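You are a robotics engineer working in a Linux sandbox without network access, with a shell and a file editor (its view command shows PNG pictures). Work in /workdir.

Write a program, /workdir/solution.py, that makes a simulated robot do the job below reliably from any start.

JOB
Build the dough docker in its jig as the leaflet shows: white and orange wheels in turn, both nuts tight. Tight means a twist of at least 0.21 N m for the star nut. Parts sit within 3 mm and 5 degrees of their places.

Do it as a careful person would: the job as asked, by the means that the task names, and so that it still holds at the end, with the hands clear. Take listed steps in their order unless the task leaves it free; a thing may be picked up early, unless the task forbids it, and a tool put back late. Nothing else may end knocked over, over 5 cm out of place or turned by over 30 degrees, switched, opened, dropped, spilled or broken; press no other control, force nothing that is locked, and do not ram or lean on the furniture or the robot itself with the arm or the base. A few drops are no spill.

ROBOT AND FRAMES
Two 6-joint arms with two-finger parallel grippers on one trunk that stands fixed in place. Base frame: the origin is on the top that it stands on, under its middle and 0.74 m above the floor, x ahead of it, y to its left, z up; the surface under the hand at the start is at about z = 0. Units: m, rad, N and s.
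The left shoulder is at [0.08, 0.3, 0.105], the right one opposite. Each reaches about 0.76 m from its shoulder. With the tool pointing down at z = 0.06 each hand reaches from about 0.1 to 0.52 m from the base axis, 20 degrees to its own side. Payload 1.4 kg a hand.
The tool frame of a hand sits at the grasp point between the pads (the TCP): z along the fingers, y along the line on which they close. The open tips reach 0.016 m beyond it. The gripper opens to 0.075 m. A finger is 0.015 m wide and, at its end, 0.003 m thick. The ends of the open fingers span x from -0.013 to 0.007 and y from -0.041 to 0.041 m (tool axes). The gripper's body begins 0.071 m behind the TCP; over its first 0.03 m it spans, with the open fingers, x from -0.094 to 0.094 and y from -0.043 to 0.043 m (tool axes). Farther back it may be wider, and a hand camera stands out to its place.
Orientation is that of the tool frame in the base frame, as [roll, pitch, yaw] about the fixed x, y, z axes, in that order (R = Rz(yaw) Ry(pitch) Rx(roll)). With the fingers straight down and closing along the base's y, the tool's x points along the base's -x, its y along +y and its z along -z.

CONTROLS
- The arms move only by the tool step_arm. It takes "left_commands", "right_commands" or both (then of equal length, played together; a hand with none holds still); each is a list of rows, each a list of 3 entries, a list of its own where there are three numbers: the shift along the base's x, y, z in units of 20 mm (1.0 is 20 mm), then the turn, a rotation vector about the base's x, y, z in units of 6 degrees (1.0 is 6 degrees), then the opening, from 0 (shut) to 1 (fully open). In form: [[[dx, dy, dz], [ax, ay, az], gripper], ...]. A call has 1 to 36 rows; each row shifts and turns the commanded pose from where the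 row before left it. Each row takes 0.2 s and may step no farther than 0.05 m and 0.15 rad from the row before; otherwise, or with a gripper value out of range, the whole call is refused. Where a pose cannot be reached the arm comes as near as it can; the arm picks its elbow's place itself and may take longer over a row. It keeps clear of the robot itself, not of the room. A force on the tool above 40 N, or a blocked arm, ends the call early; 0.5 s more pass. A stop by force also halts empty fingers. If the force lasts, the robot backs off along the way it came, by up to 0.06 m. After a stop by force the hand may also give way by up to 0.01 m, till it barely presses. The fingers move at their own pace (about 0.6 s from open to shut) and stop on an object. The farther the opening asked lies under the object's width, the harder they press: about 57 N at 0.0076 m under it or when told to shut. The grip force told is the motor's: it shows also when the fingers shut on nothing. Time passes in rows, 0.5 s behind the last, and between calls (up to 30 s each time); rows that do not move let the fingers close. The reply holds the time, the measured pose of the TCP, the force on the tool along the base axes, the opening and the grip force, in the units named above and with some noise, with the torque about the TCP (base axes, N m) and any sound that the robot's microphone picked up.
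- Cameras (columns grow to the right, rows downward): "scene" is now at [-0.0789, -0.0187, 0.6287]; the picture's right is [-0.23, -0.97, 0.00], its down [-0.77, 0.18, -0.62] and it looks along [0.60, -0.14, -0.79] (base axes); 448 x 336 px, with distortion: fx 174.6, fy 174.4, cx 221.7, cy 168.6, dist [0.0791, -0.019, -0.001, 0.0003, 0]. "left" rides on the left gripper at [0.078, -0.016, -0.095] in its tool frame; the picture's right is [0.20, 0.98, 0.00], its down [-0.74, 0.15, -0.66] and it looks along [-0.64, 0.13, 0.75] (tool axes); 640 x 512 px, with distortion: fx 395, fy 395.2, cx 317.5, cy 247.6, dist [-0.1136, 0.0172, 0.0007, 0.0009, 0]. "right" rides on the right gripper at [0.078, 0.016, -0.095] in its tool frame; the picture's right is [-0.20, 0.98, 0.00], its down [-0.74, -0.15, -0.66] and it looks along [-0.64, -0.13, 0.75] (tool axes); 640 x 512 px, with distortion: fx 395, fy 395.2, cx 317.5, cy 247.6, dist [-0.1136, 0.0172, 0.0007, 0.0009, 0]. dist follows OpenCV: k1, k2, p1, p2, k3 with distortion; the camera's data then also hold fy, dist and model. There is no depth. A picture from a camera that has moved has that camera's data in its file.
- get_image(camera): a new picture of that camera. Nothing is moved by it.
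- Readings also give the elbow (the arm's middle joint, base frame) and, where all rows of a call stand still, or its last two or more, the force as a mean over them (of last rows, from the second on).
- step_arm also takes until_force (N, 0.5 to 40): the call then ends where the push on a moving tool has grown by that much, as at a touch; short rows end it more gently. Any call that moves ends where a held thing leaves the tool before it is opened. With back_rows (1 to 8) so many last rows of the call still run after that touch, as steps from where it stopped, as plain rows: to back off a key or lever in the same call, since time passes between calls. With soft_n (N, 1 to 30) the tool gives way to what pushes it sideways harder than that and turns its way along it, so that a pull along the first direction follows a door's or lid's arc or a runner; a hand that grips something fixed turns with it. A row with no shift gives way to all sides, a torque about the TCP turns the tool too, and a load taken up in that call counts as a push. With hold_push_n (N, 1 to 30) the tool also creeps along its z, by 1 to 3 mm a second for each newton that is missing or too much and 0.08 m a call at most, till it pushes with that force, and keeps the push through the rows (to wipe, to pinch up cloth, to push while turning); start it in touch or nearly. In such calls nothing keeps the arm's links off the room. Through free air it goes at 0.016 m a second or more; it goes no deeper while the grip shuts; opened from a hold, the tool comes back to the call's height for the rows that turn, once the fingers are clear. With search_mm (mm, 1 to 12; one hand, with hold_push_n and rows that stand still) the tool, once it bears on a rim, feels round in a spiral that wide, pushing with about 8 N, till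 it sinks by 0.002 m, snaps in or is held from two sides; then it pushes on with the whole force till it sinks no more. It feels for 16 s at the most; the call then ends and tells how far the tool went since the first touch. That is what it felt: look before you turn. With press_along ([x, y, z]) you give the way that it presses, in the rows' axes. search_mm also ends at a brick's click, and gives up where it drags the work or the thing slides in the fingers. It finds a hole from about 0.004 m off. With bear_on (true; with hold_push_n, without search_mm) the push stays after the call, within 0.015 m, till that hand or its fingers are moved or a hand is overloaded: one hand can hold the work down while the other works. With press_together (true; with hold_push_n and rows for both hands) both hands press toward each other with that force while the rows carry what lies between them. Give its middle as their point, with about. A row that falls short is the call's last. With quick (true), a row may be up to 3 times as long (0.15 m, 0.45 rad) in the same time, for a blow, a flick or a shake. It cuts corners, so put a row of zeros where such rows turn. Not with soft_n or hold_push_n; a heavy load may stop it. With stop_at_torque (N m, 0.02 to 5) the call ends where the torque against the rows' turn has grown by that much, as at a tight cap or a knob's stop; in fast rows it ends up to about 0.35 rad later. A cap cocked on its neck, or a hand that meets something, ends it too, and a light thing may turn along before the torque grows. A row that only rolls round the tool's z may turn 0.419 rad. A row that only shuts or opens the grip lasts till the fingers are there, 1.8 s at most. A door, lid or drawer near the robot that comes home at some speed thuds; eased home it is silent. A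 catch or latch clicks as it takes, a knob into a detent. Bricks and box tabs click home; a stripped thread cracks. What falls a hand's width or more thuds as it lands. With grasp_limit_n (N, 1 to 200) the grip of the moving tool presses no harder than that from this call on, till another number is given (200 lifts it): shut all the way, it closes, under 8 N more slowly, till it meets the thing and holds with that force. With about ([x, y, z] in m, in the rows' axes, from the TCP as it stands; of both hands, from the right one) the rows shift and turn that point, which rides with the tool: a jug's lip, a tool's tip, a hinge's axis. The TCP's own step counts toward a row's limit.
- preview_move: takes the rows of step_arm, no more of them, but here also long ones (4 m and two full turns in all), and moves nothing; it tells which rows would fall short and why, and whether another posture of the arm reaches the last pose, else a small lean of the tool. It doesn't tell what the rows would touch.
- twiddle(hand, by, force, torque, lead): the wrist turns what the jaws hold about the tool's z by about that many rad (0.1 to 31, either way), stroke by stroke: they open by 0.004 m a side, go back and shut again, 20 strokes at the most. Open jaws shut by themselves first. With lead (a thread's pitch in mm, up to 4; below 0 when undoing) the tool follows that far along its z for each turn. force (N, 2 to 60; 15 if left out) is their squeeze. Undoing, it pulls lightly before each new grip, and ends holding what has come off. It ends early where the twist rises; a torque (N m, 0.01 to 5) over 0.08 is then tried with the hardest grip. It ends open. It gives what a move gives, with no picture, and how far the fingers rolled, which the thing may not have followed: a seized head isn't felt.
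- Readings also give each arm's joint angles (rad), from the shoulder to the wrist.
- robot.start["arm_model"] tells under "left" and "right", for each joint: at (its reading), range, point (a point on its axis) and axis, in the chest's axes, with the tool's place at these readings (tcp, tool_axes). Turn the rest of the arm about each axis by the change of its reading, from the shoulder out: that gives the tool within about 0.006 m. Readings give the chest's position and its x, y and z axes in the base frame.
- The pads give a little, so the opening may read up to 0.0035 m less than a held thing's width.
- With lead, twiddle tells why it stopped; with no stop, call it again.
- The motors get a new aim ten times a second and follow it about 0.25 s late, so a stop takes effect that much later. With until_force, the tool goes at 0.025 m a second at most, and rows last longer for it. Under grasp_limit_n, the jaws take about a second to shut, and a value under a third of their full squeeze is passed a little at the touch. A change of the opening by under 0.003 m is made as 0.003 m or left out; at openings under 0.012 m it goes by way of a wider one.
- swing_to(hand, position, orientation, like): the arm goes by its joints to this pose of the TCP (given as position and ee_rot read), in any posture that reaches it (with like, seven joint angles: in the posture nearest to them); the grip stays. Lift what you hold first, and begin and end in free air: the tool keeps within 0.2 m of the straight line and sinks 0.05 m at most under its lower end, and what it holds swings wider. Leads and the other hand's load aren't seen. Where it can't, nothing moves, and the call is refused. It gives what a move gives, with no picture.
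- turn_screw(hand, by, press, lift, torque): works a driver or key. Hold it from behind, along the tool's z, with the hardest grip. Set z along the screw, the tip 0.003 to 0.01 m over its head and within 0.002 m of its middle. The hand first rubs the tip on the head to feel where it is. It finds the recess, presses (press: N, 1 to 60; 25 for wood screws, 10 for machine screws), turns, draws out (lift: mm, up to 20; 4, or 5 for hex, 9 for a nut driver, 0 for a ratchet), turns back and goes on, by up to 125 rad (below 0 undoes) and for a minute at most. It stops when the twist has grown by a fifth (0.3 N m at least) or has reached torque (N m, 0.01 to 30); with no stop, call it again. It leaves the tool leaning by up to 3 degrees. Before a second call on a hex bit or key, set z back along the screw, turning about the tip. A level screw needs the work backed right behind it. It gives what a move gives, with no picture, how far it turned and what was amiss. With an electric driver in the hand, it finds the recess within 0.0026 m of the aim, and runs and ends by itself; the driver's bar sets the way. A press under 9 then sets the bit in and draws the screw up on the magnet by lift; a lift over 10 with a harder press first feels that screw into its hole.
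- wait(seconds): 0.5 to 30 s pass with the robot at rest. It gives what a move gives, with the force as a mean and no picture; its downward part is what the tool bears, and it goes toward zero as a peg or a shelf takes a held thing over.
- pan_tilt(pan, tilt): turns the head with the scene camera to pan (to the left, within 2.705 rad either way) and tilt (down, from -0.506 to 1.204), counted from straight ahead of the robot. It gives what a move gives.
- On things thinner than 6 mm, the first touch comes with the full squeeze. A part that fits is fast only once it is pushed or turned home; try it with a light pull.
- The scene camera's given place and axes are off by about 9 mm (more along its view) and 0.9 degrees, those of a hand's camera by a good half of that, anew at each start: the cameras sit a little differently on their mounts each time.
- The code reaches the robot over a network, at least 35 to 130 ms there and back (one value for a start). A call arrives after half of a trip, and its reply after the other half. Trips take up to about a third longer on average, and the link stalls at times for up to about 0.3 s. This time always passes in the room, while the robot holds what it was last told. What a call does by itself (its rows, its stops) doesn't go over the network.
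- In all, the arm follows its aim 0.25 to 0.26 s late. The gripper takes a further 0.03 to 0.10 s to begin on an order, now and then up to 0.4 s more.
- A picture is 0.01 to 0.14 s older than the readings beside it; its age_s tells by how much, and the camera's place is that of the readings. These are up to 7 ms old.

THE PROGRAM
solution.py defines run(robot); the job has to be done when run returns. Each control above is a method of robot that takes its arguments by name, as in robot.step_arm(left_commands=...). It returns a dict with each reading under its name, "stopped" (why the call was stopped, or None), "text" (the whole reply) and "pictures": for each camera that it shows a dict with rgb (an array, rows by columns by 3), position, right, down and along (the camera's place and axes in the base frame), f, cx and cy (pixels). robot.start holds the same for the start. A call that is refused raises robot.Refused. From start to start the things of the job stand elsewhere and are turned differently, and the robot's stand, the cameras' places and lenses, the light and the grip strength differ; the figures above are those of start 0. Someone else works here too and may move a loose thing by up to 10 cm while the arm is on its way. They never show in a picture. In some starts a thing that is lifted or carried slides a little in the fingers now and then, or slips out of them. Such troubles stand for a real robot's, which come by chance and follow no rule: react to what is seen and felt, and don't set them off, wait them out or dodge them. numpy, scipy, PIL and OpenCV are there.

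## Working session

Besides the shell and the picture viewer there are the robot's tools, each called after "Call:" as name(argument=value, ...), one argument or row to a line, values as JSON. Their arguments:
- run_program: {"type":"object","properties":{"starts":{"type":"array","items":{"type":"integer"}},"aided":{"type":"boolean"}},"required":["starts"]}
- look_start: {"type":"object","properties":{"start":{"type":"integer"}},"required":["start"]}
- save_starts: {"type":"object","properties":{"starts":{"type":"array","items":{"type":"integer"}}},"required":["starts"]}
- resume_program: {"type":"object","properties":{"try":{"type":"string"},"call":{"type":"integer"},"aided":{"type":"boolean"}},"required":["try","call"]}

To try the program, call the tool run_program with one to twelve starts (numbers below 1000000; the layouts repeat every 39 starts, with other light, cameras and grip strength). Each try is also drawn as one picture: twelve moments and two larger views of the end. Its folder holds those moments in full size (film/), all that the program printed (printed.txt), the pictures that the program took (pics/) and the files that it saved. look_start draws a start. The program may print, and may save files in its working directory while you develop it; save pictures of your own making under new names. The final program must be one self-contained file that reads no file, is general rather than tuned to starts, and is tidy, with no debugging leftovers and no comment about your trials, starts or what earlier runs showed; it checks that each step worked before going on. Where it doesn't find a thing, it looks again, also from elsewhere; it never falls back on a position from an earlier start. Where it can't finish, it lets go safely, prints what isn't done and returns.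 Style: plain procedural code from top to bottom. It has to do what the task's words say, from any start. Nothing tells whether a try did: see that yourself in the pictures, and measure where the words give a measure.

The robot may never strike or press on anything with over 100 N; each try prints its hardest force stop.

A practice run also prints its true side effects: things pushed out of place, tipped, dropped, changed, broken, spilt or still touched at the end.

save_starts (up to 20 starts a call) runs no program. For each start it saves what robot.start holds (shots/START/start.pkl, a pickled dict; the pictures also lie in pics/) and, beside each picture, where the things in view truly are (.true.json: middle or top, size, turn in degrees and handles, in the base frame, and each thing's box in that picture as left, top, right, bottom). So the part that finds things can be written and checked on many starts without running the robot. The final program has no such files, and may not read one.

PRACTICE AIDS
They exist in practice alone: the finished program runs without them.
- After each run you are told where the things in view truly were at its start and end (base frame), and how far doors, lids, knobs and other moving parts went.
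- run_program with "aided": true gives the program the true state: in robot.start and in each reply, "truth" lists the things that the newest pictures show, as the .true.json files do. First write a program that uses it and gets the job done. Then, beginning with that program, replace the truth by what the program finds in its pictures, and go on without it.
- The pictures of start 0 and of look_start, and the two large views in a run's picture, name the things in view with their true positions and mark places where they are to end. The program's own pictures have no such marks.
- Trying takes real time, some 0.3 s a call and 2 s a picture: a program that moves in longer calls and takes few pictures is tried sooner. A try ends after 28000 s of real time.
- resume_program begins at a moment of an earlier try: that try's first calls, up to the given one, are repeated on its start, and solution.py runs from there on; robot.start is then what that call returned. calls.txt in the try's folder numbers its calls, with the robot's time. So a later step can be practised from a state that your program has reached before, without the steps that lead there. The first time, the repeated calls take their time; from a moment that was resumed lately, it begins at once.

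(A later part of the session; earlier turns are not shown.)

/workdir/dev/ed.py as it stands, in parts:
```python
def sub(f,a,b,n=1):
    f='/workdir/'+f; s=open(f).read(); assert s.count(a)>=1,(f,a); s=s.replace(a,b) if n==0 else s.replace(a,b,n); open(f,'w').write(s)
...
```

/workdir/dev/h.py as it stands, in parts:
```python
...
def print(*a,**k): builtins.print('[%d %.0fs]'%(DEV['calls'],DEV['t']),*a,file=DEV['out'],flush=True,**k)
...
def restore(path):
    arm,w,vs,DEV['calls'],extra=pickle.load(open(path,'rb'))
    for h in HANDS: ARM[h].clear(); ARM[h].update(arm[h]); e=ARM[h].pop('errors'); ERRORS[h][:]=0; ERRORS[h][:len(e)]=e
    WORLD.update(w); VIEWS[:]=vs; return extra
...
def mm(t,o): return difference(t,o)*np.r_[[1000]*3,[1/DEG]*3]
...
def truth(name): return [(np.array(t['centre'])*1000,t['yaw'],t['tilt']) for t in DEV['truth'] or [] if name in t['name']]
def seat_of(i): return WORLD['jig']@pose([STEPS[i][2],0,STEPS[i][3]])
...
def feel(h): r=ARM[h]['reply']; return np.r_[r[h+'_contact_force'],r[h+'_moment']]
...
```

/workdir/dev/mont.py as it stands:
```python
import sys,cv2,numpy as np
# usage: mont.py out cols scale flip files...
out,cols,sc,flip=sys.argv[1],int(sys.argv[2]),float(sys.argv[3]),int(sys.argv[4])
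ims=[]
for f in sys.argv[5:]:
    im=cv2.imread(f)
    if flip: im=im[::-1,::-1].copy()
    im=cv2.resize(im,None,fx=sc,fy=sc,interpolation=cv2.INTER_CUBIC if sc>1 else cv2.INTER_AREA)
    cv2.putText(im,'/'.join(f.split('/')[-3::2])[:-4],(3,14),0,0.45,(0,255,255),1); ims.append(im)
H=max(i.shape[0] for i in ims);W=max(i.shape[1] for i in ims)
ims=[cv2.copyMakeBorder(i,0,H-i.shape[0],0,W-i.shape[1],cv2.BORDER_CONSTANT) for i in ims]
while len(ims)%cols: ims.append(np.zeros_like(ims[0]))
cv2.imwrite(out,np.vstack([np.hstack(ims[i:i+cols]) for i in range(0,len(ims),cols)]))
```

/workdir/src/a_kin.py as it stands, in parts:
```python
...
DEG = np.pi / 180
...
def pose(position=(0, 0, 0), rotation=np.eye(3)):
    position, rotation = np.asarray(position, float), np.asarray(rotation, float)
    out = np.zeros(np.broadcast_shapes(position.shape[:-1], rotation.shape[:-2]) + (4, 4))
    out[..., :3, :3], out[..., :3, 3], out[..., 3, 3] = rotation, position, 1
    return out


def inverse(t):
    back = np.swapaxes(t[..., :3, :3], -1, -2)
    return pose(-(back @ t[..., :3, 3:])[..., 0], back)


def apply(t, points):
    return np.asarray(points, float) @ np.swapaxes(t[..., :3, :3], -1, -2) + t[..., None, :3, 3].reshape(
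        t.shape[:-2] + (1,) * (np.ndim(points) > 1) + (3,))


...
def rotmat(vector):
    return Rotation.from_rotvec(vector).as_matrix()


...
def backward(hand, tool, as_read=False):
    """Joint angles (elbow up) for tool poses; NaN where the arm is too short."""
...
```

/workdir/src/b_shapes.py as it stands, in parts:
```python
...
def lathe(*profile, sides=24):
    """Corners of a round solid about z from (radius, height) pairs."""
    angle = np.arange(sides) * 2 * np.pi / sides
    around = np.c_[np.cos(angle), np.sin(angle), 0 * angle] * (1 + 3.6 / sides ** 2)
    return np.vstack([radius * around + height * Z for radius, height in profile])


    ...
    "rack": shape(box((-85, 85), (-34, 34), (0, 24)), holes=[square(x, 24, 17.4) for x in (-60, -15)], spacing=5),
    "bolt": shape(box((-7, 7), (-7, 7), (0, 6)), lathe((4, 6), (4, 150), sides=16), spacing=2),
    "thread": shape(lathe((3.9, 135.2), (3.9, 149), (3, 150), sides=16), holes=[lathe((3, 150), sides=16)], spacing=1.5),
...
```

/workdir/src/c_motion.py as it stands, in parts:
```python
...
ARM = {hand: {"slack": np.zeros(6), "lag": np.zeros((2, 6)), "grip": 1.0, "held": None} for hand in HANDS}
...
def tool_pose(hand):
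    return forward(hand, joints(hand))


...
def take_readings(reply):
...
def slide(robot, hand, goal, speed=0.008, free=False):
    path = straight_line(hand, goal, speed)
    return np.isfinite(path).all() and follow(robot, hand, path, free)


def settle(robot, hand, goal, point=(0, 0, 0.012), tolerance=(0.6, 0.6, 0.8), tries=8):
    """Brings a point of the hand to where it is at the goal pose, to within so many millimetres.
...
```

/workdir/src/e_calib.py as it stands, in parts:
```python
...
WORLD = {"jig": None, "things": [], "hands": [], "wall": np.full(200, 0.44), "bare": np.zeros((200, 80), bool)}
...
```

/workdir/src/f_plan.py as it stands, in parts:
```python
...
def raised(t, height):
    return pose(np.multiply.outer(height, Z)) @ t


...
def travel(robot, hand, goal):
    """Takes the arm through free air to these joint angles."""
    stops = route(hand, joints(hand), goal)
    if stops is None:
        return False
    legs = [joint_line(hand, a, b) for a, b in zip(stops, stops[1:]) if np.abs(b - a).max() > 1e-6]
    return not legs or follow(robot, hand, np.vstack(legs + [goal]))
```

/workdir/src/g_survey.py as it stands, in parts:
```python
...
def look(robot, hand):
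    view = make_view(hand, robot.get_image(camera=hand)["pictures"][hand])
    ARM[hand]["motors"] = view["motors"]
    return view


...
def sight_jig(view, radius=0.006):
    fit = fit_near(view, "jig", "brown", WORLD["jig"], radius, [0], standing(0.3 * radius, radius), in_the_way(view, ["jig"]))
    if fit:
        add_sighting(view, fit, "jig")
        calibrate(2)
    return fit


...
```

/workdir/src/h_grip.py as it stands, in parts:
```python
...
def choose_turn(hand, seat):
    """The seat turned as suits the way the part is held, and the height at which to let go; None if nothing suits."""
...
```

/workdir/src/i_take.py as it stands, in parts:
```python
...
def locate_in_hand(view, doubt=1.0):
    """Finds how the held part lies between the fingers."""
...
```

```bash
cd /workdir && cat src/h_grip.py src/i_take.py dev/h.py dev/x_bolt.py dev/see.sh dev/mk.sh dev/zoom.py dev/ed.py
```

```text
# ---------------------------------------------------------------- choosing how to hold a part

TIP = np.array([0.0003, 0, 0.0155])  # the middle of the fingertips' ends, which are 11 mm wide
JIG_TOP, BOLT_TOP = 0.0174, 0.1614
# width: between the pads; turns: how many turned poses look alike; azimuths, tilts: of the hand, in degrees;
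# spots: x and z on the part of the fingertips' lowest corner. The first tilts and spots are liked best.
GRIPS = {
    "bolt": dict(width=0.008, turns=4, azimuths=range(0, 360, 15), tilts=(16, 10, 22, 28), spots=[(0, 0.086)]),
    "side arm": dict(width=0.0237, turns=2, azimuths=(0, 180), tilts=(24, 18, 30, 12, 36),
                     spots=[(0, 0.001), (-0.025, 0.001), (0.025, 0.001)]),
    "wheel": dict(width=0.03, turns=10, azimuths=range(0, 360, 36), tilts=(22, 28, 16, 34), spots=[(0, 0.0135)]),
    "handle": dict(width=0.0176, turns=1, azimuths=range(0, 360, 15), tilts=(35, 30, 40, 45, 50),
                   spots=[(0, 0.08), (0, 0.07), (0, 0.09)]),
    "nut": dict(width=0.029, turns=6, azimuths=range(30, 360, 60), tilts=(22, 16, 28, 34), spots=[(0, 0.004)]),
}


def spun(t, angle):
    """A pose turned about its own z."""
    return t @ pose(rotation=turn(Z, angle))


def azimuth_of(tool):
    """The level direction, square to the closing of the jaws, that leads away from the hand's camera."""
    return np.arctan2(-tool[..., 0, 1], tool[..., 1, 1])


def holds_of(azimuths, tilts, spots, skews=(0,), **_):
    """Tool poses in the frame of a part that they hold, azimuth by azimuth, and how little each is liked."""
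    a, t, s, k = np.indices((len(azimuths), len(tilts), len(spots), len(skews))).reshape(4, -1)
    tilt, skew, (x, z) = np.take(tilts, t) * DEG, np.take(skews, k) * DEG, np.take(spots, s, axis=0).T
    pad = 0.003 * np.clip(tilt / (15 * DEG), -1, 1)
    point = np.c_[x, 0 * x, z + (0.0055 - np.abs(pad)) * np.abs(np.sin(tilt))]
    holds = spun(np.eye(4), np.take(azimuths, a) * DEG) @ aimed(point, skew, tilt, TIP + np.outer(pad, X))
    return holds, 0.2 * t + 0.5 * (s > 0) + np.abs(skew) / (10 * DEG)


def opening(kind, hold=np.eye(4)):
    """How wide the jaws open to take a part."""
    return GRIPS[kind]["width"] + 0.012 + 0.045 * abs(hold[0, 1]) * (kind == "side arm")


def hover_height(thing, tool):
    """How far over its grip the hand waits before it takes a thing, and lifts the thing afterwards."""
    top = max(apply(thing["pose"], SHAPES[thing["kind"]]["skin"])[:, 2].max(), 0.022)
    return top + 0.016 - apply(tool, TIP)[..., 2]


def entry_height(kind, seat):
    """How far over its seat a part is about to meet its pocket or its bolts."""
    return (JIG_TOP if kind == "bolt" else BOLT_TOP) - seat[2, 3]


def columns(hand, tools, heights, width, but):
    """Joint margins and room to spare for tool poses (rows) that are raised by several heights (columns)."""
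    q = backward(hand, raised(tools[:, None], heights))
    margin = joint_margin(hand, q)
    room = np.full(margin.shape, -1.0)
    able = margin.min(1) > 0.04
    if able.any():
        room[able] = clearance(hand, q[able].reshape(-1, 6), width, but).reshape(able.sum(), -1)
    return margin, room


def strain(margin, room):
    """A cost that grows as the joints near their stops and as the room runs out."""
    cost = (0.12 / np.maximum(margin, 0.01)) ** 2 + (0.008 / np.maximum(room + 0.002, 1e-4)) ** 2
    return np.where((margin > 0.04) & (room > 0), cost, np.inf)


def picking_cost(hand, thing, tools):
    heights = np.outer(hover_height(thing, tools), [0, 0.5, 1])
    margin, room = columns(hand, tools, heights, opening(thing["kind"]), [thing])
    return strain(margin.min(1), room.min(1))


def placing_cost(hand, thing, seat, tools):
    """The cost of tool poses that seat a part, and how far above its seat each has to let go of it."""
    kind = thing["kind"]
    top = entry_height(kind, seat) + 0.012
    heights = np.linspace(0, top, int(top / 0.005) + 2)
    margin, room = columns(hand, tools, heights[None], opening(kind), [thing])
    room = np.minimum.accumulate(room[:, ::-1], axis=1)[:, ::-1]
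    may_drop = heights < (0.085 if kind in ("wheel", "side arm") else 0.001)
    cost = np.where(may_drop, strain(margin.min(1)[:, None], room) + heights / 0.01, np.inf)
    return cost.min(1), heights[cost.argmin(1)]


def choose_grip(thing, seat):
    """The cost, the hand and its pose on a part with which the part is best taken and seated."""
    grip, options = GRIPS[thing["kind"]], [(np.inf, None, None)]
    holds, dislike = holds_of(**grip)
    for hand in WORLD["hands"]:
        cost = picking_cost(hand, thing, thing["pose"] @ holds) + dislike
        if np.isfinite(cost).any():
            cost += np.tile(placing_cost(hand, thing, seat, seat @ holds)[0].reshape(grip["turns"], -1).min(0), grip["turns"])
            options.append((cost.min(), hand, holds[cost.argmin()]))
    return min(options, key=lambda option: option[0])


def choose_turn(hand, seat):
    """The seat turned as suits the way the part is held, and the height at which to let go; None if nothing suits."""
    thing = ARM[hand]["held"]
    turns = GRIPS[thing["kind"]]["turns"]
    seats = spun(seat, np.arange(turns) * 2 * np.pi / turns)
    cost, drop = placing_cost(hand, thing, seat, seats @ inverse(thing["in hand"]))
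    return (seats[cost.argmin()], drop[cost.argmin()]) if np.isfinite(cost.min()) else None


def choose_any_grip(thing):
    """Like choose_grip, for a flat part that is only to be moved on the table."""
    grip = dict(GRIPS[thing["kind"]], tilts=(10, 0, 20, -8, 28, -16, 35, -24, 42))
    if thing["kind"] == "side arm":
        grip["skews"] = (0, -15, 15, -30, 30, -45, 45)
    holds, dislike = holds_of(**grip)
    costs = [picking_cost(hand, thing, thing["pose"] @ holds) + dislike for hand in WORLD["hands"]]
    which, best = np.unravel_index(np.argmin(costs), np.shape(costs))
    return costs[which][best], WORLD["hands"][which], holds[best]


def choose_spot(hand, thing, hold, seat):
    """A free spot on the table where a part held like this can be put down and then be taken well."""
    x, y = np.meshgrid(np.arange(0.1, 0.44, 0.02), np.arange(-0.6, 0.7, 0.02))
    spots = np.c_[x.ravel(), y.ravel(), 0 * x.ravel()]
    gaps = room_at(spots, placed_things([thing]), 0.1)
    roomy = cv2.erode(WORLD["bare"].astype(np.uint8), np.ones((11, 11)))[cell_of(spots)] > 0
    ahead = spots - BASE[hand]
    cost = np.abs(np.linalg.norm(ahead, axis=1) - 0.27) - 2 * gaps + 0.2 * np.linalg.norm(spots - seat[:3, 3], axis=1)
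    best = (np.inf, None)
    for i in np.flatnonzero(roomy & (gaps > 0.05))[cost[roomy & (gaps > 0.05)].argsort()][:60:3]:
        spot = pose(spots[i], turn(Z, np.arctan2(ahead[i, 1], ahead[i, 0]) - azimuth_of(hold)))
        place, thing["pose"] = thing["pose"], spot
        total = picking_cost(hand, thing, (spot @ hold)[None])[0]
        total += choose_grip(thing, seat)[0] if np.isfinite(total) else 0
        thing["pose"] = place
        best = min(best, (total, spot), key=lambda option: option[0])
        if total < 12:
            break
    return best[1]


# What goes where, in the leaflet's order: kind, colour, x and z in the jig's frame.
STEPS = ([("bolt", None, x, 0.0114) for x in POCKETS[::-1]] + [("side arm", "blue", np.mean(POCKETS), 0.0174)]
         + [("wheel", ("white", "orange")[i % 2], POCKETS[0], 0.0254 + 0.022 * i) for i in range(5)]
         + [("handle", "blue", POCKETS[1], 0.0254), ("side arm", "blue", np.mean(POCKETS), 0.1374)]
         + [("nut", "black", x, 0.1454) for x in POCKETS[::-1]])


# ---------------------------------------------------------------- taking parts

def fit_thread(view, bolt, radius):
    """A standing bolt's pose, from the bright thread at its tip."""
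    model, blockers = SHAPES["thread"], in_the_way(view, [bolt])
    where = search(view, model, bolt["pose"], radius, [0], None, blockers)
    spread = np.diag([0.0004, 0.0004, 0.0007, radius / 0.15, radius / 0.15, 0.001])
    fit = None if where is None else refine(view, model, where, bolt["pose"], spread, blockers, 2.5)
    return fit if fit and fit["score"] > 0.5 else None


def locate(view, thing, radius=0.012):
    """Finds a loose thing anew, near its known place."""
    kind = thing["kind"]
    if kind == "bolt":
        fit = fit_thread(view, thing, radius)
    else:
        fit = fit_near(view, kind, thing["colour"], thing["pose"], radius, np.arange(-12, 13, 4) * DEG,
                       standing(0.0015, 0.02 if kind == "handle" else 0.008), in_the_way(view, [thing]))
    if fit:
        thing["pose"] = fit["pose"]
    return fit is not None


def upright(thing, height):
    """A thing's pose, set level without moving the point at this height on its axis."""
    point = apply(thing["pose"], height * Z)
    return pose(point - height * Z, turn(Z, heading(thing["pose"])))


def locate_in_hand(view, doubt=1.0):
    """Finds how the held part lies between the fingers."""
    thing = ARM[view["hand"]]["held"]
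    model, blockers, expected = SHAPES[thing["kind"]], in_the_way(view, [thing]), view["tool"] @ thing["in hand"]
    pads = inverse(thing["in hand"]) @ pose(TIP)
    spread = effect_of_nudge(np.eye(4), pads) * [0.002 * doubt, 0.0005, 0.002 * doubt, 0.012, 0.05 * doubt, 0.012]
    spread = np.c_[spread, 0.1 * np.eye(6)[5]]
    starts = [expected, search(view, model, expected, 0.005 * doubt, np.arange(-8, 9, 4) * DEG, thing["colour"], blockers)]
    fits = [refine(view, model, start, expected, spread, blockers, 5) for start in starts if start is not None]
    fit = max(filter(None, fits), key=lambda fit: fit["score"], default=None)
    print("in hand", fit and (round(fit["score"], 2), fit["count"], mm(expected, fit["pose"])))
    if fit is None or fit["score"] < 0.4:
        return False
    thing["in hand"] = inverse(view["tool"]) @ fit["pose"]
    return True


def take(robot, hand, thing, hold):
    """Picks a thing up with the hand at this pose on it."""
    kind, arm = thing["kind"], ARM[hand]
    height = apply(hold, TIP)[2]
    set_grip(robot, hand, opening(kind, hold))
    goal = upright(thing, height) @ hold
    if not travel(robot, hand, backward(hand, raised(goal, hover_height(thing, goal)))):
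        return False
    before = thing["pose"]
    if not locate(look(robot, hand), thing):
        return False
    print("located", kind, mm(before, thing["pose"]), thing["pose"][:3, 3] * 1000)
    goal = upright(thing, height) @ hold
    slide(robot, hand, raised(goal, hover_height(thing, goal) - 0.004), free=True)
    slide(robot, hand, raised(goal, 0.002), free=True)
    settle(robot, hand, goal, TIP, (1.2, 1.2, 0.7), 4)
    print("at grip", mm(goal, tool_pose(hand)))
    look(robot, hand)
    width = set_grip(robot, hand, 0)
    print("width", width * 1000, mm(goal, tool_pose(hand)))
    thing["in hand"] = inverse(tool_pose(hand)) @ thing["pose"]
    thing["in hand"][1, 3] -= apply(thing["in hand"], height * Z)[1]
    arm["held"] = thing
    slide(robot, hand, raised(goal, hover_height(thing, goal) if kind != "bolt" else 0.03))
    return locate_in_hand(look(robot, hand))

# ======== dev harness
import pickle,time,traceback,builtins,sys,os
np.set_printoptions(precision=2,suppress=True,linewidth=200)
DEV={'calls':0,'truth':{},'pics':[],'t':0.,'out':open('log.txt','w'),'stops':0}
def print(*a,**k): builtins.print('[%d %.0fs]'%(DEV['calls'],DEV['t']),*a,file=DEV['out'],flush=True,**k)
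say=builtins.print
class Proxy:
    def __init__(s,r): s.r=r; s.start=r.start; s.Refused=r.Refused
    def __getattr__(s,n):
        def call(**k):
            DEV['calls']+=1
            r=getattr(s.r,n)(**k)
            DEV['t']=r.get('time_s',DEV['t']); DEV['last']=r
            if r.get('truth'): DEV['truth']=r['truth']
            for line in r['text'].split('\n'):
                if any(w in line.lower() for w in('sound','heard','thud','click','slip','left the','crack')): print('!!',line[:200])
            if r.get('stopped'): print('!! stopped',r['stopped'])
            return r
        return call
_make_view=make_view
def make_view(hand,picture):
    v=_make_view(hand,picture); v['fits']=[]
    DEV['pics'].append(dict(call=DEV['calls'],hand=hand,pic=dict(picture),slack=v['slack'],width=v['width'],truth=DEV['truth'],fits=v['fits'],errors=ERRORS[hand].copy(),tag=DEV.get('tag',''))); return v
_refine=refine
def refine(view,model,*a,**k):
    f=_refine(view,model,*a,**k)
    if f and 'fits' in view: view['fits'].append(f.get('debug'))
    return f
def light(v): return {k:x for k,x in v.items() if k not in('colours','tones','image','edge maps','fits')}
def checkpoint(extra=None):
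    arm={h:{k:(x if k!='reply' else {a:b for a,b in x.items() if a!='pictures'}) for k,x in dict(a,errors=ERRORS[h]).items()} for h,a in ARM.items()}
    pickle.dump((arm,WORLD,[light(v) for v in VIEWS],DEV['calls'],extra),open('ck_%d.pkl'%DEV['calls'],'wb')); print('checkpoint')
def restore(path):
    arm,w,vs,DEV['calls'],extra=pickle.load(open(path,'rb'))
    for h in HANDS: ARM[h].clear(); ARM[h].update(arm[h]); e=ARM[h].pop('errors'); ERRORS[h][:]=0; ERRORS[h][:len(e)]=e
    WORLD.update(w); VIEWS[:]=vs; return extra
def dump():
    for p in DEV['pics']:
        s=1.5; im=cv2.resize(np.asarray(p['pic']['rgb']),None,fx=s,fy=s,interpolation=cv2.INTER_CUBIC)
        for f in p.pop('fits')[-12:]:
            if f is None: continue
            for u,n,d,c,e in zip(*f):
                x,y=((u+0.5)*s-0.5).round().astype(int)
                if 0<=x<im.shape[1] and 0<=y<im.shape[0]: im[y,x]=(0,255,0) if abs(d)<0.7 and c>0.4 else (255,0,0) if c>0.4 else (255,255,0)
        im=np.ascontiguousarray(im[::-1,::-1,::-1]); cv2.putText(im,'%d %s %s'%(p['call'],p['hand'][0],p['tag']),(5,im.shape[0]-8),0,0.8,(255,255,255),2)
        cv2.imwrite('v_%04d.jpg'%p['call'],im,[1,93,cv2.IMWRITE_JPEG_SAMPLING_FACTOR,cv2.IMWRITE_JPEG_SAMPLING_FACTOR_444])
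    if DEV.get('keep',True): pickle.dump(DEV['pics'],open('log.pkl','wb'))
def mm(t,o): return difference(t,o)*np.r_[[1000]*3,[1/DEG]*3]
def show_cal():
    sd=np.sqrt(np.diag(np.linalg.inv(WORLD['normal'])))
    for i,h in enumerate(HANDS):
        e=ERRORS[h]; s=sd[30*i:30*i+30].reshape(5,6); print(h,'off',e[0]/DEG,s[0]/DEG,'flex',e[1]/DEG,'bl',e[2]/DEG,'mount',e[3,:3]*1000,s[3,:3]*1000,e[3,3:]/DEG,'foot',e[4,:3]*1000,e[4,3:5]/DEG)
    print('jig',WORLD['jig'][:2,3]*1000,heading(WORLD['jig'])/DEG,np.array([s['surprise'] for v in VIEWS for s in v['sightings'] if s['anchor']!='table']).round())
def vs_truth():
    T={}
    for p in DEV['pics']:
        for t in p['truth'] or []: T[tuple(t['centre'])]=t
    if not T: return
    C=np.array(list(T))
    for k in WORLD['things']:
        c=apply(k['pose'],SHAPES[k['kind']]['middle']); i=np.linalg.norm(C-c,axis=1).argmin(); print('   ',k['kind'],k['colour'],C[i]*1000,(c-C[i])*1000)
def run(robot):
    t=time.time()
    try: main(Proxy(robot))
    except Exception: e=traceback.format_exc(); print(e); say(e[-600:])
    checkpoint(); dump(); say('calls',DEV['calls'],'sim %.0f real %.0f cpu %.0f'%(DEV['t'],time.time()-t,time.process_time()))
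LAGS=[]
_play=play
def play(robot,hand,commands):
    m0=ARM[hand]['motors'].copy(); ok=_play(robot,hand,commands)
    if ok: LAGS.append((DEV['calls'],hand,m0,np.array(commands),backward(hand,read_pose(ARM[hand]['reply'],hand),as_read=True),np.r_[ARM[hand]['reply'][hand+'_contact_force'],ARM[hand]['reply'][hand+'_moment']]))
    return ok
_dump=dump
def dump(): _dump(); pickle.dump(LAGS,open('lags.pkl','wb'))
def truth(name): return [(np.array(t['centre'])*1000,t['yaw'],t['tilt']) for t in DEV['truth'] or [] if name in t['name']]
def seat_of(i): return WORLD['jig']@pose([STEPS[i][2],0,STEPS[i][3]])
def things(kind): return [t for t in WORLD['things'] if t['kind']==kind]
def feel(h): r=ARM[h]['reply']; return np.r_[r[h+'_contact_force'],r[h+'_moment']]
def start33(robot):
    restore('/workdir/runs/010_start33/ck_52.pkl'); WORLD['hands']=['left']; WORLD['bare']=np.ones((200,80),bool)
    for h in HANDS: ARM[h]['lag']=np.zeros((2,6))
    take_readings(robot.start); calibrate(6)
def main(robot):
    start33(robot); b=things('bolt')[0]; seat=seat_of(0)
    cost,h,hold=choose_grip(b,seat); print(cost,h,azimuth_of(hold)/DEG,np.arcsin(hold[2,0])/-DEG)
    hold=holds_of([round(azimuth_of(hold)/DEG)],[18],[(0,.086)])[0][0]
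    print(take(robot,h,b,hold),truth('bolt'),apply(tool_pose(h)@b['in hand'],[0,0,.075])*1000); checkpoint()
    seat,_=choose_turn(h,seat); top=raised(seat,0.006+0.008)
    print(travel(robot,h,backward(h,top@inverse(b['in hand']))))
    v=look(robot,h); locate_in_hand(v); print(truth('bolt'),apply(tool_pose(h)@b['in hand'],[0,0,.075])*1000)
    settle(robot,h,raised(seat,0.0075)@inverse(b['in hand']),b['in hand'][:3,3],(.35,.35,.7)); print(mm(seat,tool_pose(h)@b['in hand']))
    v=look(robot,h); locate_in_hand(v); print(mm(seat,tool_pose(h)@b['in hand'])); checkpoint()
    slide(robot,h,raised(seat,-0.001)@inverse(b['in hand']),0.002); print(mm(seat,tool_pose(h)@b['in hand']),feel(h))
    v=look(robot,h); print(truth('bolt'))
#!/bin/bash
# see.sh [cols scale from to]: log and montage of the newest run
cd /workdir; R=${RUN:-$(ls -d runs/[0-9]* | tail -1)}; cut -c1-250 $R/log.txt | tail -${N:-60}
F=$(ls $R/v_*.jpg 2>/dev/null | awk -v a=${3:-0} -v b=${4:-99999} '{n=substr($0,length($0)-7,4)+0; if(n>=a&&n<=b)print}' | tail -${M:-12})
[ -n "$F" ] && python3 dev/mont.py dev/m.png ${1:-3} ${2:-0.66} 0 $F
#!/bin/bash
cd /workdir; cat src/*.py dev/h.py dev/$1.py > solution.py; python3 -m py_compile solution.py && wc -l solution.py
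import sys,cv2,numpy as np,glob
# zoom.py cols x y w h scale calls... (coordinates in the 960x768 overlays of the newest run or $RUN)
import os
R=os.environ.get('RUN') or sorted(glob.glob('runs/[0-9]*'))[-1]; c,x,y,w,h=map(int,sys.argv[1:6]); s=float(sys.argv[6]); ims=[]
for n in sys.argv[7:]:
    im=cv2.resize(cv2.imread('%s/v_%04d.jpg'%(R,int(n)))[y:y+h,x:x+w],None,fx=s,fy=s,interpolation=cv2.INTER_CUBIC); cv2.putText(im,n,(3,16),0,.6,(0,255,255),2); ims.append(im)
while len(ims)%c: ims.append(0*ims[0])
cv2.imwrite('dev/m.png',np.vstack([np.hstack(ims[i:i+c]) for i in range(0,len(ims),c)]))
def sub(f,a,b,n=1):
    f='/workdir/'+f; s=open(f).read(); assert s.count(a)>=1,(f,a); s=s.replace(a,b) if n==0 else s.replace(a,b,n); open(f,'w').write(s)
def cut(f,a,b,new):
    f='/workdir/'+f; s=open(f).read(); i=s.index(a); j=s.index(b,i) if b else len(s); open(f,'w').write(s[:i]+new+s[j:])
```

```bash
cd /workdir && RUN=runs/014_start33 dev/see.sh 3 0.66 && ls runs/014_start33 && cat runs/014_start33/calls.txt | tail -22 | cut -c1-200
```

```text
[52 0s] 0.9575732896569796 left -0.0 27.999999999999993
[55 143s] located bolt [-0.    0.04  0.09 -0.22  0.07 -0.  ] [282.04 175.31   8.09]
[58 149s] at grip [-0.42  0.06  0.28 -0.21  0.23  0.33]
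[60 150s] width 6.8999999999999995 [-0.9  -0.11  0.48 -0.26  0.14  0.44]
[62 152s] in hand (np.float32(0.7), 128, array([ 1.36,  1.54,  1.04,  0.79, -0.67,  0.36]))
[62 152s] True [(array([279., 175., 112.]), -104.0, 0), (array([324., 164.,  83.]), -104.0, 0), (array([339., 160.,  35.]), -104.0, 0)] [280.99 175.85 112.96]
[62 152s] checkpoint
[63 157s] True
[64 157s] in hand (np.float32(0.78), 131, array([-0.21, -0.04,  0.55,  0.1 , -0.51,  0.  ]))
[64 157s] [(array([369., 430.,  98.]), -91.0, 1), (array([339., 160.,  35.]), -104.0, 0)] [368.1  431.67 100.28]
[68 166s] [-0.   -0.11  7.11 -0.32  0.45 -0.26]
[69 166s] in hand (np.float32(0.73), 121, array([ 0.33,  0.11, -0.1 ,  0.09, -0.57, -0.32]))
[69 166s] [ 0.28 -0.17  6.95 -0.3  -0.13 -0.6 ]
[69 166s] checkpoint
[70 168s] [ 1.18  0.34  6.96  0.28 -0.3   0.08] [ 1.4   0.7   7.7  -0.01  0.2  -0.02]
[71 168s] [(array([370., 430.,  92.]), -90.0, 1), (array([339., 160.,  35.]), -104.0, 0)]
[71 168s] checkpoint
calls.txt
ck_62.pkl
ck_69.pkl
ck_71.pkl
film
film.png
lags.pkl
log.pkl
log.txt
pics
printed.txt
solution.py
v_0055.jpg
v_0059.jpg
v_0062.jpg
v_0064.jpg
v_0069.jpg
v_0071.jpg
50 129.7 s step_arm
51 129.8 s get_image
52 137.0 s step_arm
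53 138.6 s step_arm
54 143.0 s step_arm
55 143.1 s get_image
56 144.4 s step_arm
57 147.2 s step_arm
58 149.2 s step_arm
59 149.3 s get_image
60 150.4 s step_arm
61 152.2 s step_arm
62 152.3 s get_image
63 157.1 s step_arm
64 157.2 s get_image
65 159.6 s step_arm
66 161.6 s step_arm
67 163.6 s step_arm
68 165.6 s step_arm
69 165.7 s get_image
70 167.6 s step_arm
71 167.7 s get_image
```

View /workdir/dev/m.png

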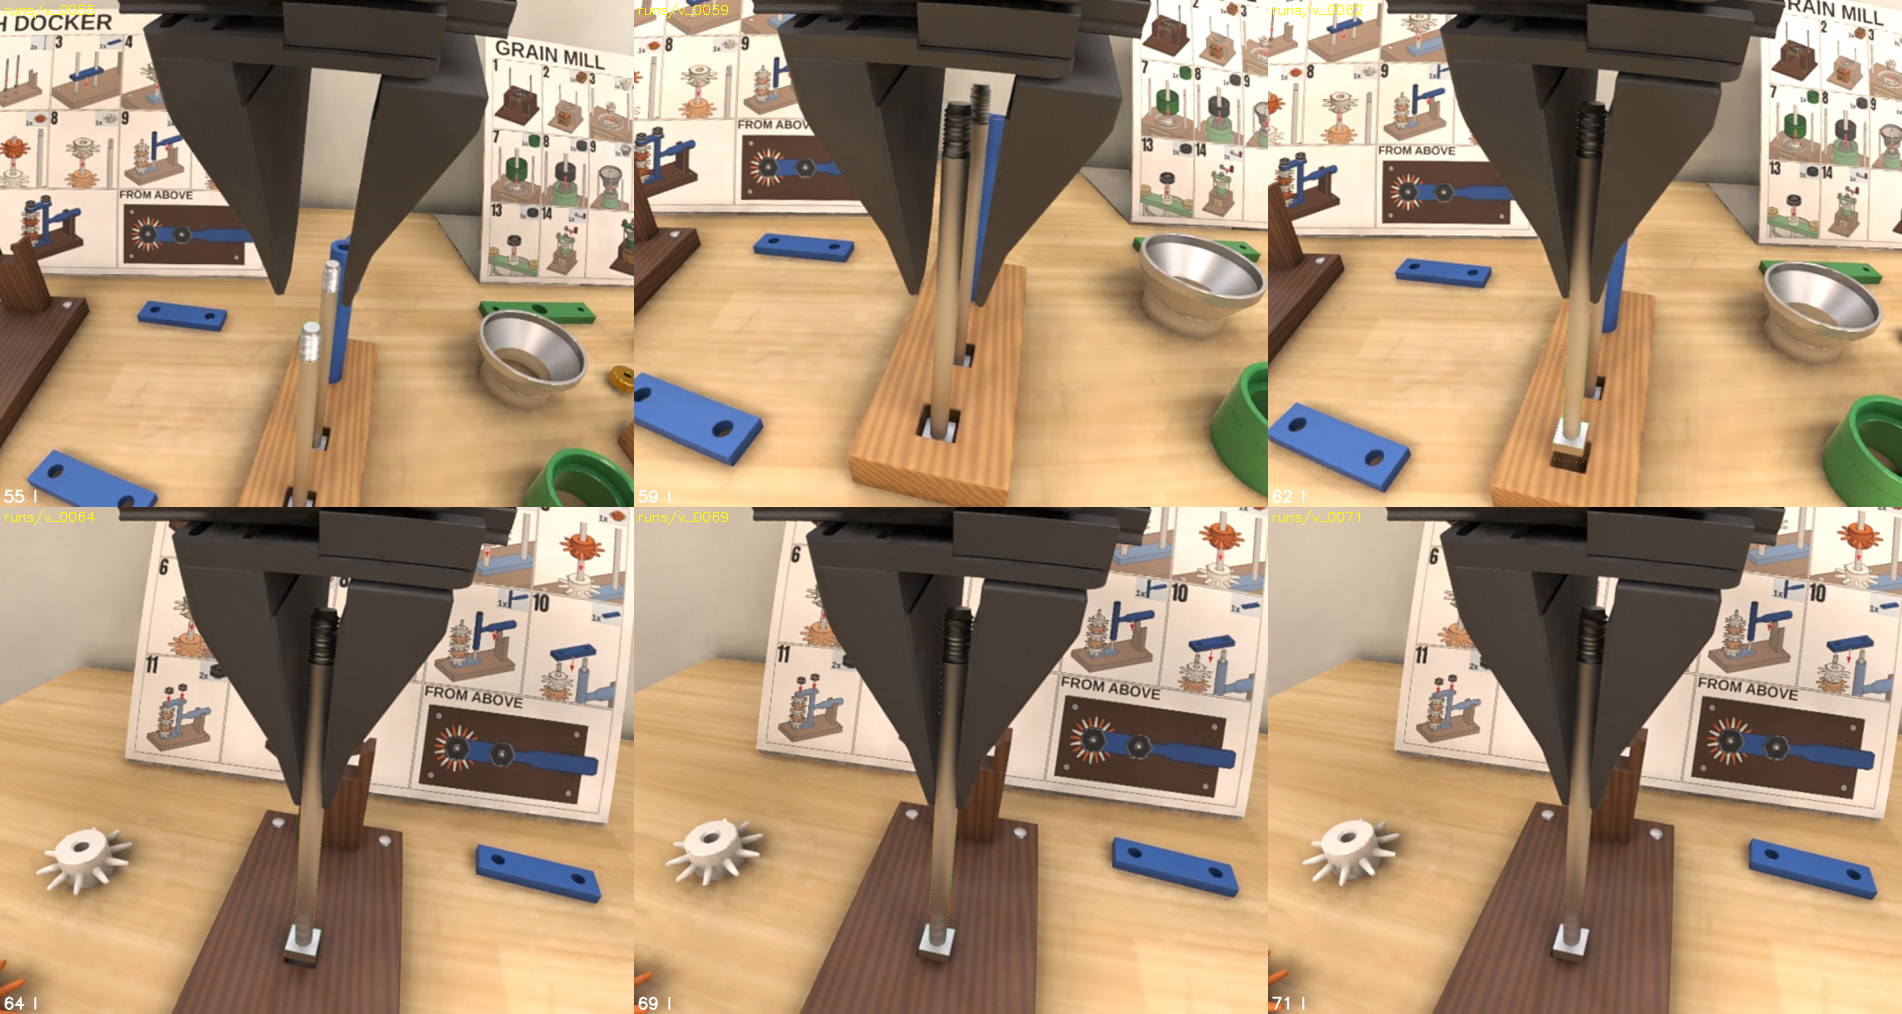

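```bash
cd /workdir && python3 - <<'E'
import sys; sys.path.insert(0,'dev')
from ed import *
sub('src/b_shapes.py','''lathe((4, 6), (4, 150), sides=16), spacing=2),''','''lathe((4, 6), (4, 135.2), sides=16),
                  lathe((3.9, 135.2), (3.9, 149), (3, 150), sides=16), spacing=2),''')
E
cat > dev/x_bolt2.py <<'E'
def main(robot):
    restore('/workdir/runs/014_start33/ck_62.pkl'); take_readings(robot.start); h='left'; b=ARM[h]['held']; seat=seat_of(0)
    seat,_=choose_turn(h,seat); top=raised(seat,0.006+0.008)
    print(travel(robot,h,backward(h,top@inverse(b['in hand']))))
    v=look(robot,h); locate_in_hand(v); print(truth('bolt'),apply(tool_pose(h)@b['in hand'],[0,0,.075])*1000)
    f=sight_jig(v); print('jig',f and f['score'], WORLD['jig'][:2,3]*1000)
    seat=seat_of(0); seat,_=choose_turn(h,seat)
    now=lambda: mm(seat,tool_pose(h)@b['in hand'])
    for ex,ey in ((0,0),(1.5,1.5),(-1.5,1.5),(-1.5,-1.5),(1.5,-1.5),(0,0)):
        d=np.array([1,1,0])/2**.5
        def at(off,z,lean): return seat@pose(np.array([ex,ey,0])/1000+d*off/1000+z/1000*Z, rotmat(np.cross(Z,d)*lean*DEG))@inverse(b['in hand'])
        slide(robot,h,at(-3.5,10,6),0.004,True)
        settle(robot,h,at(-3.5,8,6),b['in hand'][:3,3],(.7,.7,1),2); print('err',ex,ey,'over',now())
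        slide(robot,h,at(-3.5,3,6),0.002); print('  touch',now(),feel(h))
        slide(robot,h,at(3.5,2,6),0.001); print('  slid',now(),feel(h))
        slide(robot,h,at(0,-2,0),0.001); print('  in',now(),feel(h))
        v=look(robot,h); locate_in_hand(v); print(truth('bolt'),now())
        slide(robot,h,raised(tool_pose(h),0.012),0.003)
E
dev/mk.sh x_bolt2
```

```text
1349 solution.py
```

Call:
resume_program(
  try="014_start33",
  call=62,
  aided=true,
)

```text
start 33: the program ran to its end; ended at 251 s after 47 calls; force stops 0; side effects: docker bolt0 is still touched; picture: runs/015_start33/film.png
truly, at the start (base frame, m): long bolt middle [0.281, 0.175, 0.083], turned -104.0 degrees; side arm middle [0.294, 0.305, 0.004], turned -108.0 degrees; long bolt middle [0.324, 0.164, 0.083], turned -104.0 degrees; side arm middle [0.466, 0.287, 0.004], turned -98.0 degrees; pin wheel middle [0.202, 0.431, 0.011], turned -28.0 degrees; pin wheel middle [0.302, 0.571, 0.011], turned 35.0 degrees; pin wheel middle [0.139, 0.531, 0.011], turned 137.0 degrees; pin wheel middle [0.337, 0.695, 0.011], turned -36.0 degrees; pin wheel middle [0.402, 0.575, 0.011], turned -83.0 degrees; docker handle middle [0.433, 0.137, 0.078], turned -104.0 degrees; star nut middle [0.186, 0.211, 0.008], turned 149.0 degrees; star nut middle [0.23, 0.343, 0.008], turned 101.0 degrees; bolt rack middle [0.339, 0.16, 0.035], turned -104.0 degrees; thumb nut middle [0.38, -0.12, 0.007], turned -90.0 degrees; ring burr middle [0.318, -0.46, 0.012], turned -90.0 degrees; grain mill leaflet middle [0.634, -0.25, 0.133], turned -90.0 degrees
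truly, at the end (base frame, m): long bolt middle [0.368, 0.43, 0.094], turned -92.0 degrees; side arm middle [0.294, 0.305, 0.004], turned -108.0 degrees; long bolt middle [0.324, 0.164, 0.083], turned -104.0 degrees; side arm middle [0.466, 0.287, 0.004], turned -98.0 degrees; pin wheel middle [0.202, 0.431, 0.011], turned -28.0 degrees; pin wheel middle [0.302, 0.571, 0.011], turned 35.0 degrees; pin wheel middle [0.139, 0.531, 0.011], turned 137.0 degrees; pin wheel middle [0.337, 0.695, 0.011], turned -36.0 degrees; pin wheel middle [0.402, 0.575, 0.011], turned -83.0 degrees; docker handle middle [0.433, 0.137, 0.078], turned -104.0 degrees; star nut middle [0.186, 0.211, 0.008], turned 149.0 degrees; star nut middle [0.23, 0.343, 0.008], turned 101.0 degrees; dough docker leaflet middle [0.625, 0.419, 0.133], turned -88.0 degrees; ring burr middle [0.318, -0.46, 0.012], turned -90.0 degrees; spindle middle [0.415, -0.522, 0.081], turned -90.0 degrees; bolt rack middle [0.339, 0.16, 0.035], turned -104.0 degrees
calls 109 sim 251 real 81 cpu 2
```

```bash
cd /workdir && dev/see.sh 3 0.66 && python3 dev/zoom.py 4 380 540 200 200 2.2 $(ls runs/015_start33/v_*.jpg | sed 's/.*v_0*//;s/.jpg//')
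```

```text
[63 157s] True
[64 157s] in hand (np.float32(0.81), 141, array([-0.67, -0.05,  1.18,  0.03, -0.1 ,  0.15]))
[64 157s] [(array([369., 430.,  99.]), -91.0, 1), (array([339., 160.,  35.]), -104.0, 0)] [368.47 431.74 101.18]
[64 157s] jig 0.8649437 [372.02 432.29]
[66 162s] err 0 0 over [-2.35 -2.11  7.85 -4.29  4.4  -0.22]
[67 163s]   touch [-1.59 -2.07  7.83 -4.14  3.91  0.03] [ 3.3   2.1   3.2   0.02  0.04 -0.04]
[68 166s]   slid [ 1.41  1.34  1.03 -4.38  4.46 -0.29] [-3.9  -3.5  -1.3  -0.02  0.06  0.01]
[69 170s]   in [ 1.28  0.82  0.1   0.14 -0.3   0.2 ] [ 2.2   1.7   3.3  -0.11  0.09  0.  ]
[70 170s] in hand (np.float32(0.67), 96, array([-0.8 , -0.04,  0.64,  0.02,  0.02,  1.91]))
[70 170s] [(array([370., 430.,  85.]), -91.0, 0), (array([339., 160.,  35.]), -104.0, 0)] [ 0.2   0.81  0.71  0.19 -0.24  2.1 ]
[74 178s] err 1.5 1.5 over [ 1.58  0.35  8.11 -3.86  3.96  0.06]
[75 180s]   touch [ 0.83  0.11  4.59 -3.95  3.95  0.01] [3.8  1.4  2.3  0.04 0.1  0.1 ]
[76 182s]   slid [ 1.58  0.43  4.27 -4.96  4.44  0.06] [-2.3  -2.9  -1.6   0.05  0.03  0.09]
[77 187s]   in [ 0.79  0.99  0.33 -0.19  0.28  0.43] [ 2.8   0.3   3.4  -0.14  0.03 -0.05]
[78 187s] in hand (np.float32(0.68), 97, array([ 0.63,  0.08,  0.58,  0.06, -0.42,  0.16]))
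[78 187s] [(array([371., 431.,  85.]), -92.0, 1), (array([339., 160.,  35.]), -104.0, 0)] [ 1.42  0.81  0.8  -0.14 -0.17  0.54]
[82 195s] err -1.5 1.5 over [-3.89 -0.27  8.61 -4.2   4.38  0.25]
[83 196s]   touch [-2.86 -0.29  7.89 -4.08  3.85 -0.15] [2.3  1.8  4.1  0.08 0.1  0.05]
[84 199s]   slid [ 1.93  1.83  4.33 -4.51  3.85 -0.11] [-4.6  -3.2   1.4  -0.05  0.12  0.05]
[85 204s]   in [ 0.89  0.95  0.31 -0.15 -0.31  0.36] [ 2.4   1.3   3.5  -0.09  0.06 -0.04]
[86 204s] in hand (np.float32(0.65), 95, array([-0.36,  0.01,  0.64,  0.01,  0.23,  0.31]))
[86 204s] [(array([371., 431.,  85.]), -92.0, 1), (array([339., 160.,  35.]), -104.0, 0)] [ 0.71  1.06  1.02 -0.12 -0.09  0.7 ]
[89 209s] err -1.5 -1.5 over [-4.54 -3.99  8.14 -4.41  4.79 -0.28]
[90 210s]   touch [-3.56 -3.76  8.18 -4.11  4.03  0.12] [ 2.6   2.    4.2   0.    0.09 -0.04]
[91 214s]   slid [ 2.4   0.82  4.16 -4.26  3.97  0.07] [-4.   -1.8  -0.3   0.03  0.09  0.03]
[92 218s]   in [ 1.24  0.28  0.45  0.16 -0.33  0.26] [ 3.4   2.1   3.3  -0.04  0.04 -0.05]
[93 218s] in hand (np.float32(0.69), 95, array([-0.46, -0.  ,  0.4 , -0.03,  0.3 ,  0.01]))
[93 218s] [(array([371., 430.,  85.]), -92.0, 1), (array([339., 160.,  35.]), -104.0, 0)] [ 0.94  0.4   0.95  0.13 -0.06  0.29]
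[96 223s] err 1.5 -1.5 over [-1.57 -4.08  8.   -4.2   4.76 -0.08]
[97 224s]   touch [-0.51 -4.52  8.36 -4.63  4.18  0.12] [ 2.1   1.8   4.1  -0.06  0.07  0.  ]
[98 228s]   slid [ 2.04  1.4   3.66 -4.31  4.61  0.23] [-3.1  -3.4  -2.2  -0.09  0.05  0.07]
[99 232s]   in [0.93 0.71 0.57 0.22 0.25 0.52] [ 3.5   1.3   2.8  -0.04  0.07 -0.02]
[100 232s] in hand (np.float32(0.69), 94, array([-0.3 , -0.04,  0.31, -0.02,  0.29,  0.04]))
[100 232s] [(array([372., 430.,  85.]), -92.0, 1), (array([339., 160.,  35.]), -104.0, 0)] [0.96 0.65 0.75 0.22 0.36 0.54]
[104 240s] err 0 0 over [-2.92 -1.83  7.9  -4.23  4.3  -0.08]
[105 242s]   touch [-2.41 -1.95  7.55 -4.1   4.09  0.46] [ 2.    3.2   6.8  -0.01  0.16 -0.03]
[106 244s]   slid [ 1.95  0.74  3.38 -4.43  4.16  0.11] [-4.6  -2.8   0.8  -0.02  0.12  0.06]
[107 249s]   in [ 0.6   0.84  0.24 -0.05 -0.23  0.4 ] [ 2.4   2.1   1.9   0.    0.01 -0.04]
[108 249s] in hand (np.float32(0.64), 94, array([ 0.34,  0.06,  0.62,  0.04, -0.21,  0.31]))
[108 249s] [(array([371., 431.,  85.]), -92.0, 1), (array([339., 160.,  35.]), -104.0, 0)] [ 0.92  0.69  0.81 -0.07 -0.46  0.71]
[109 251s] checkpoint
```

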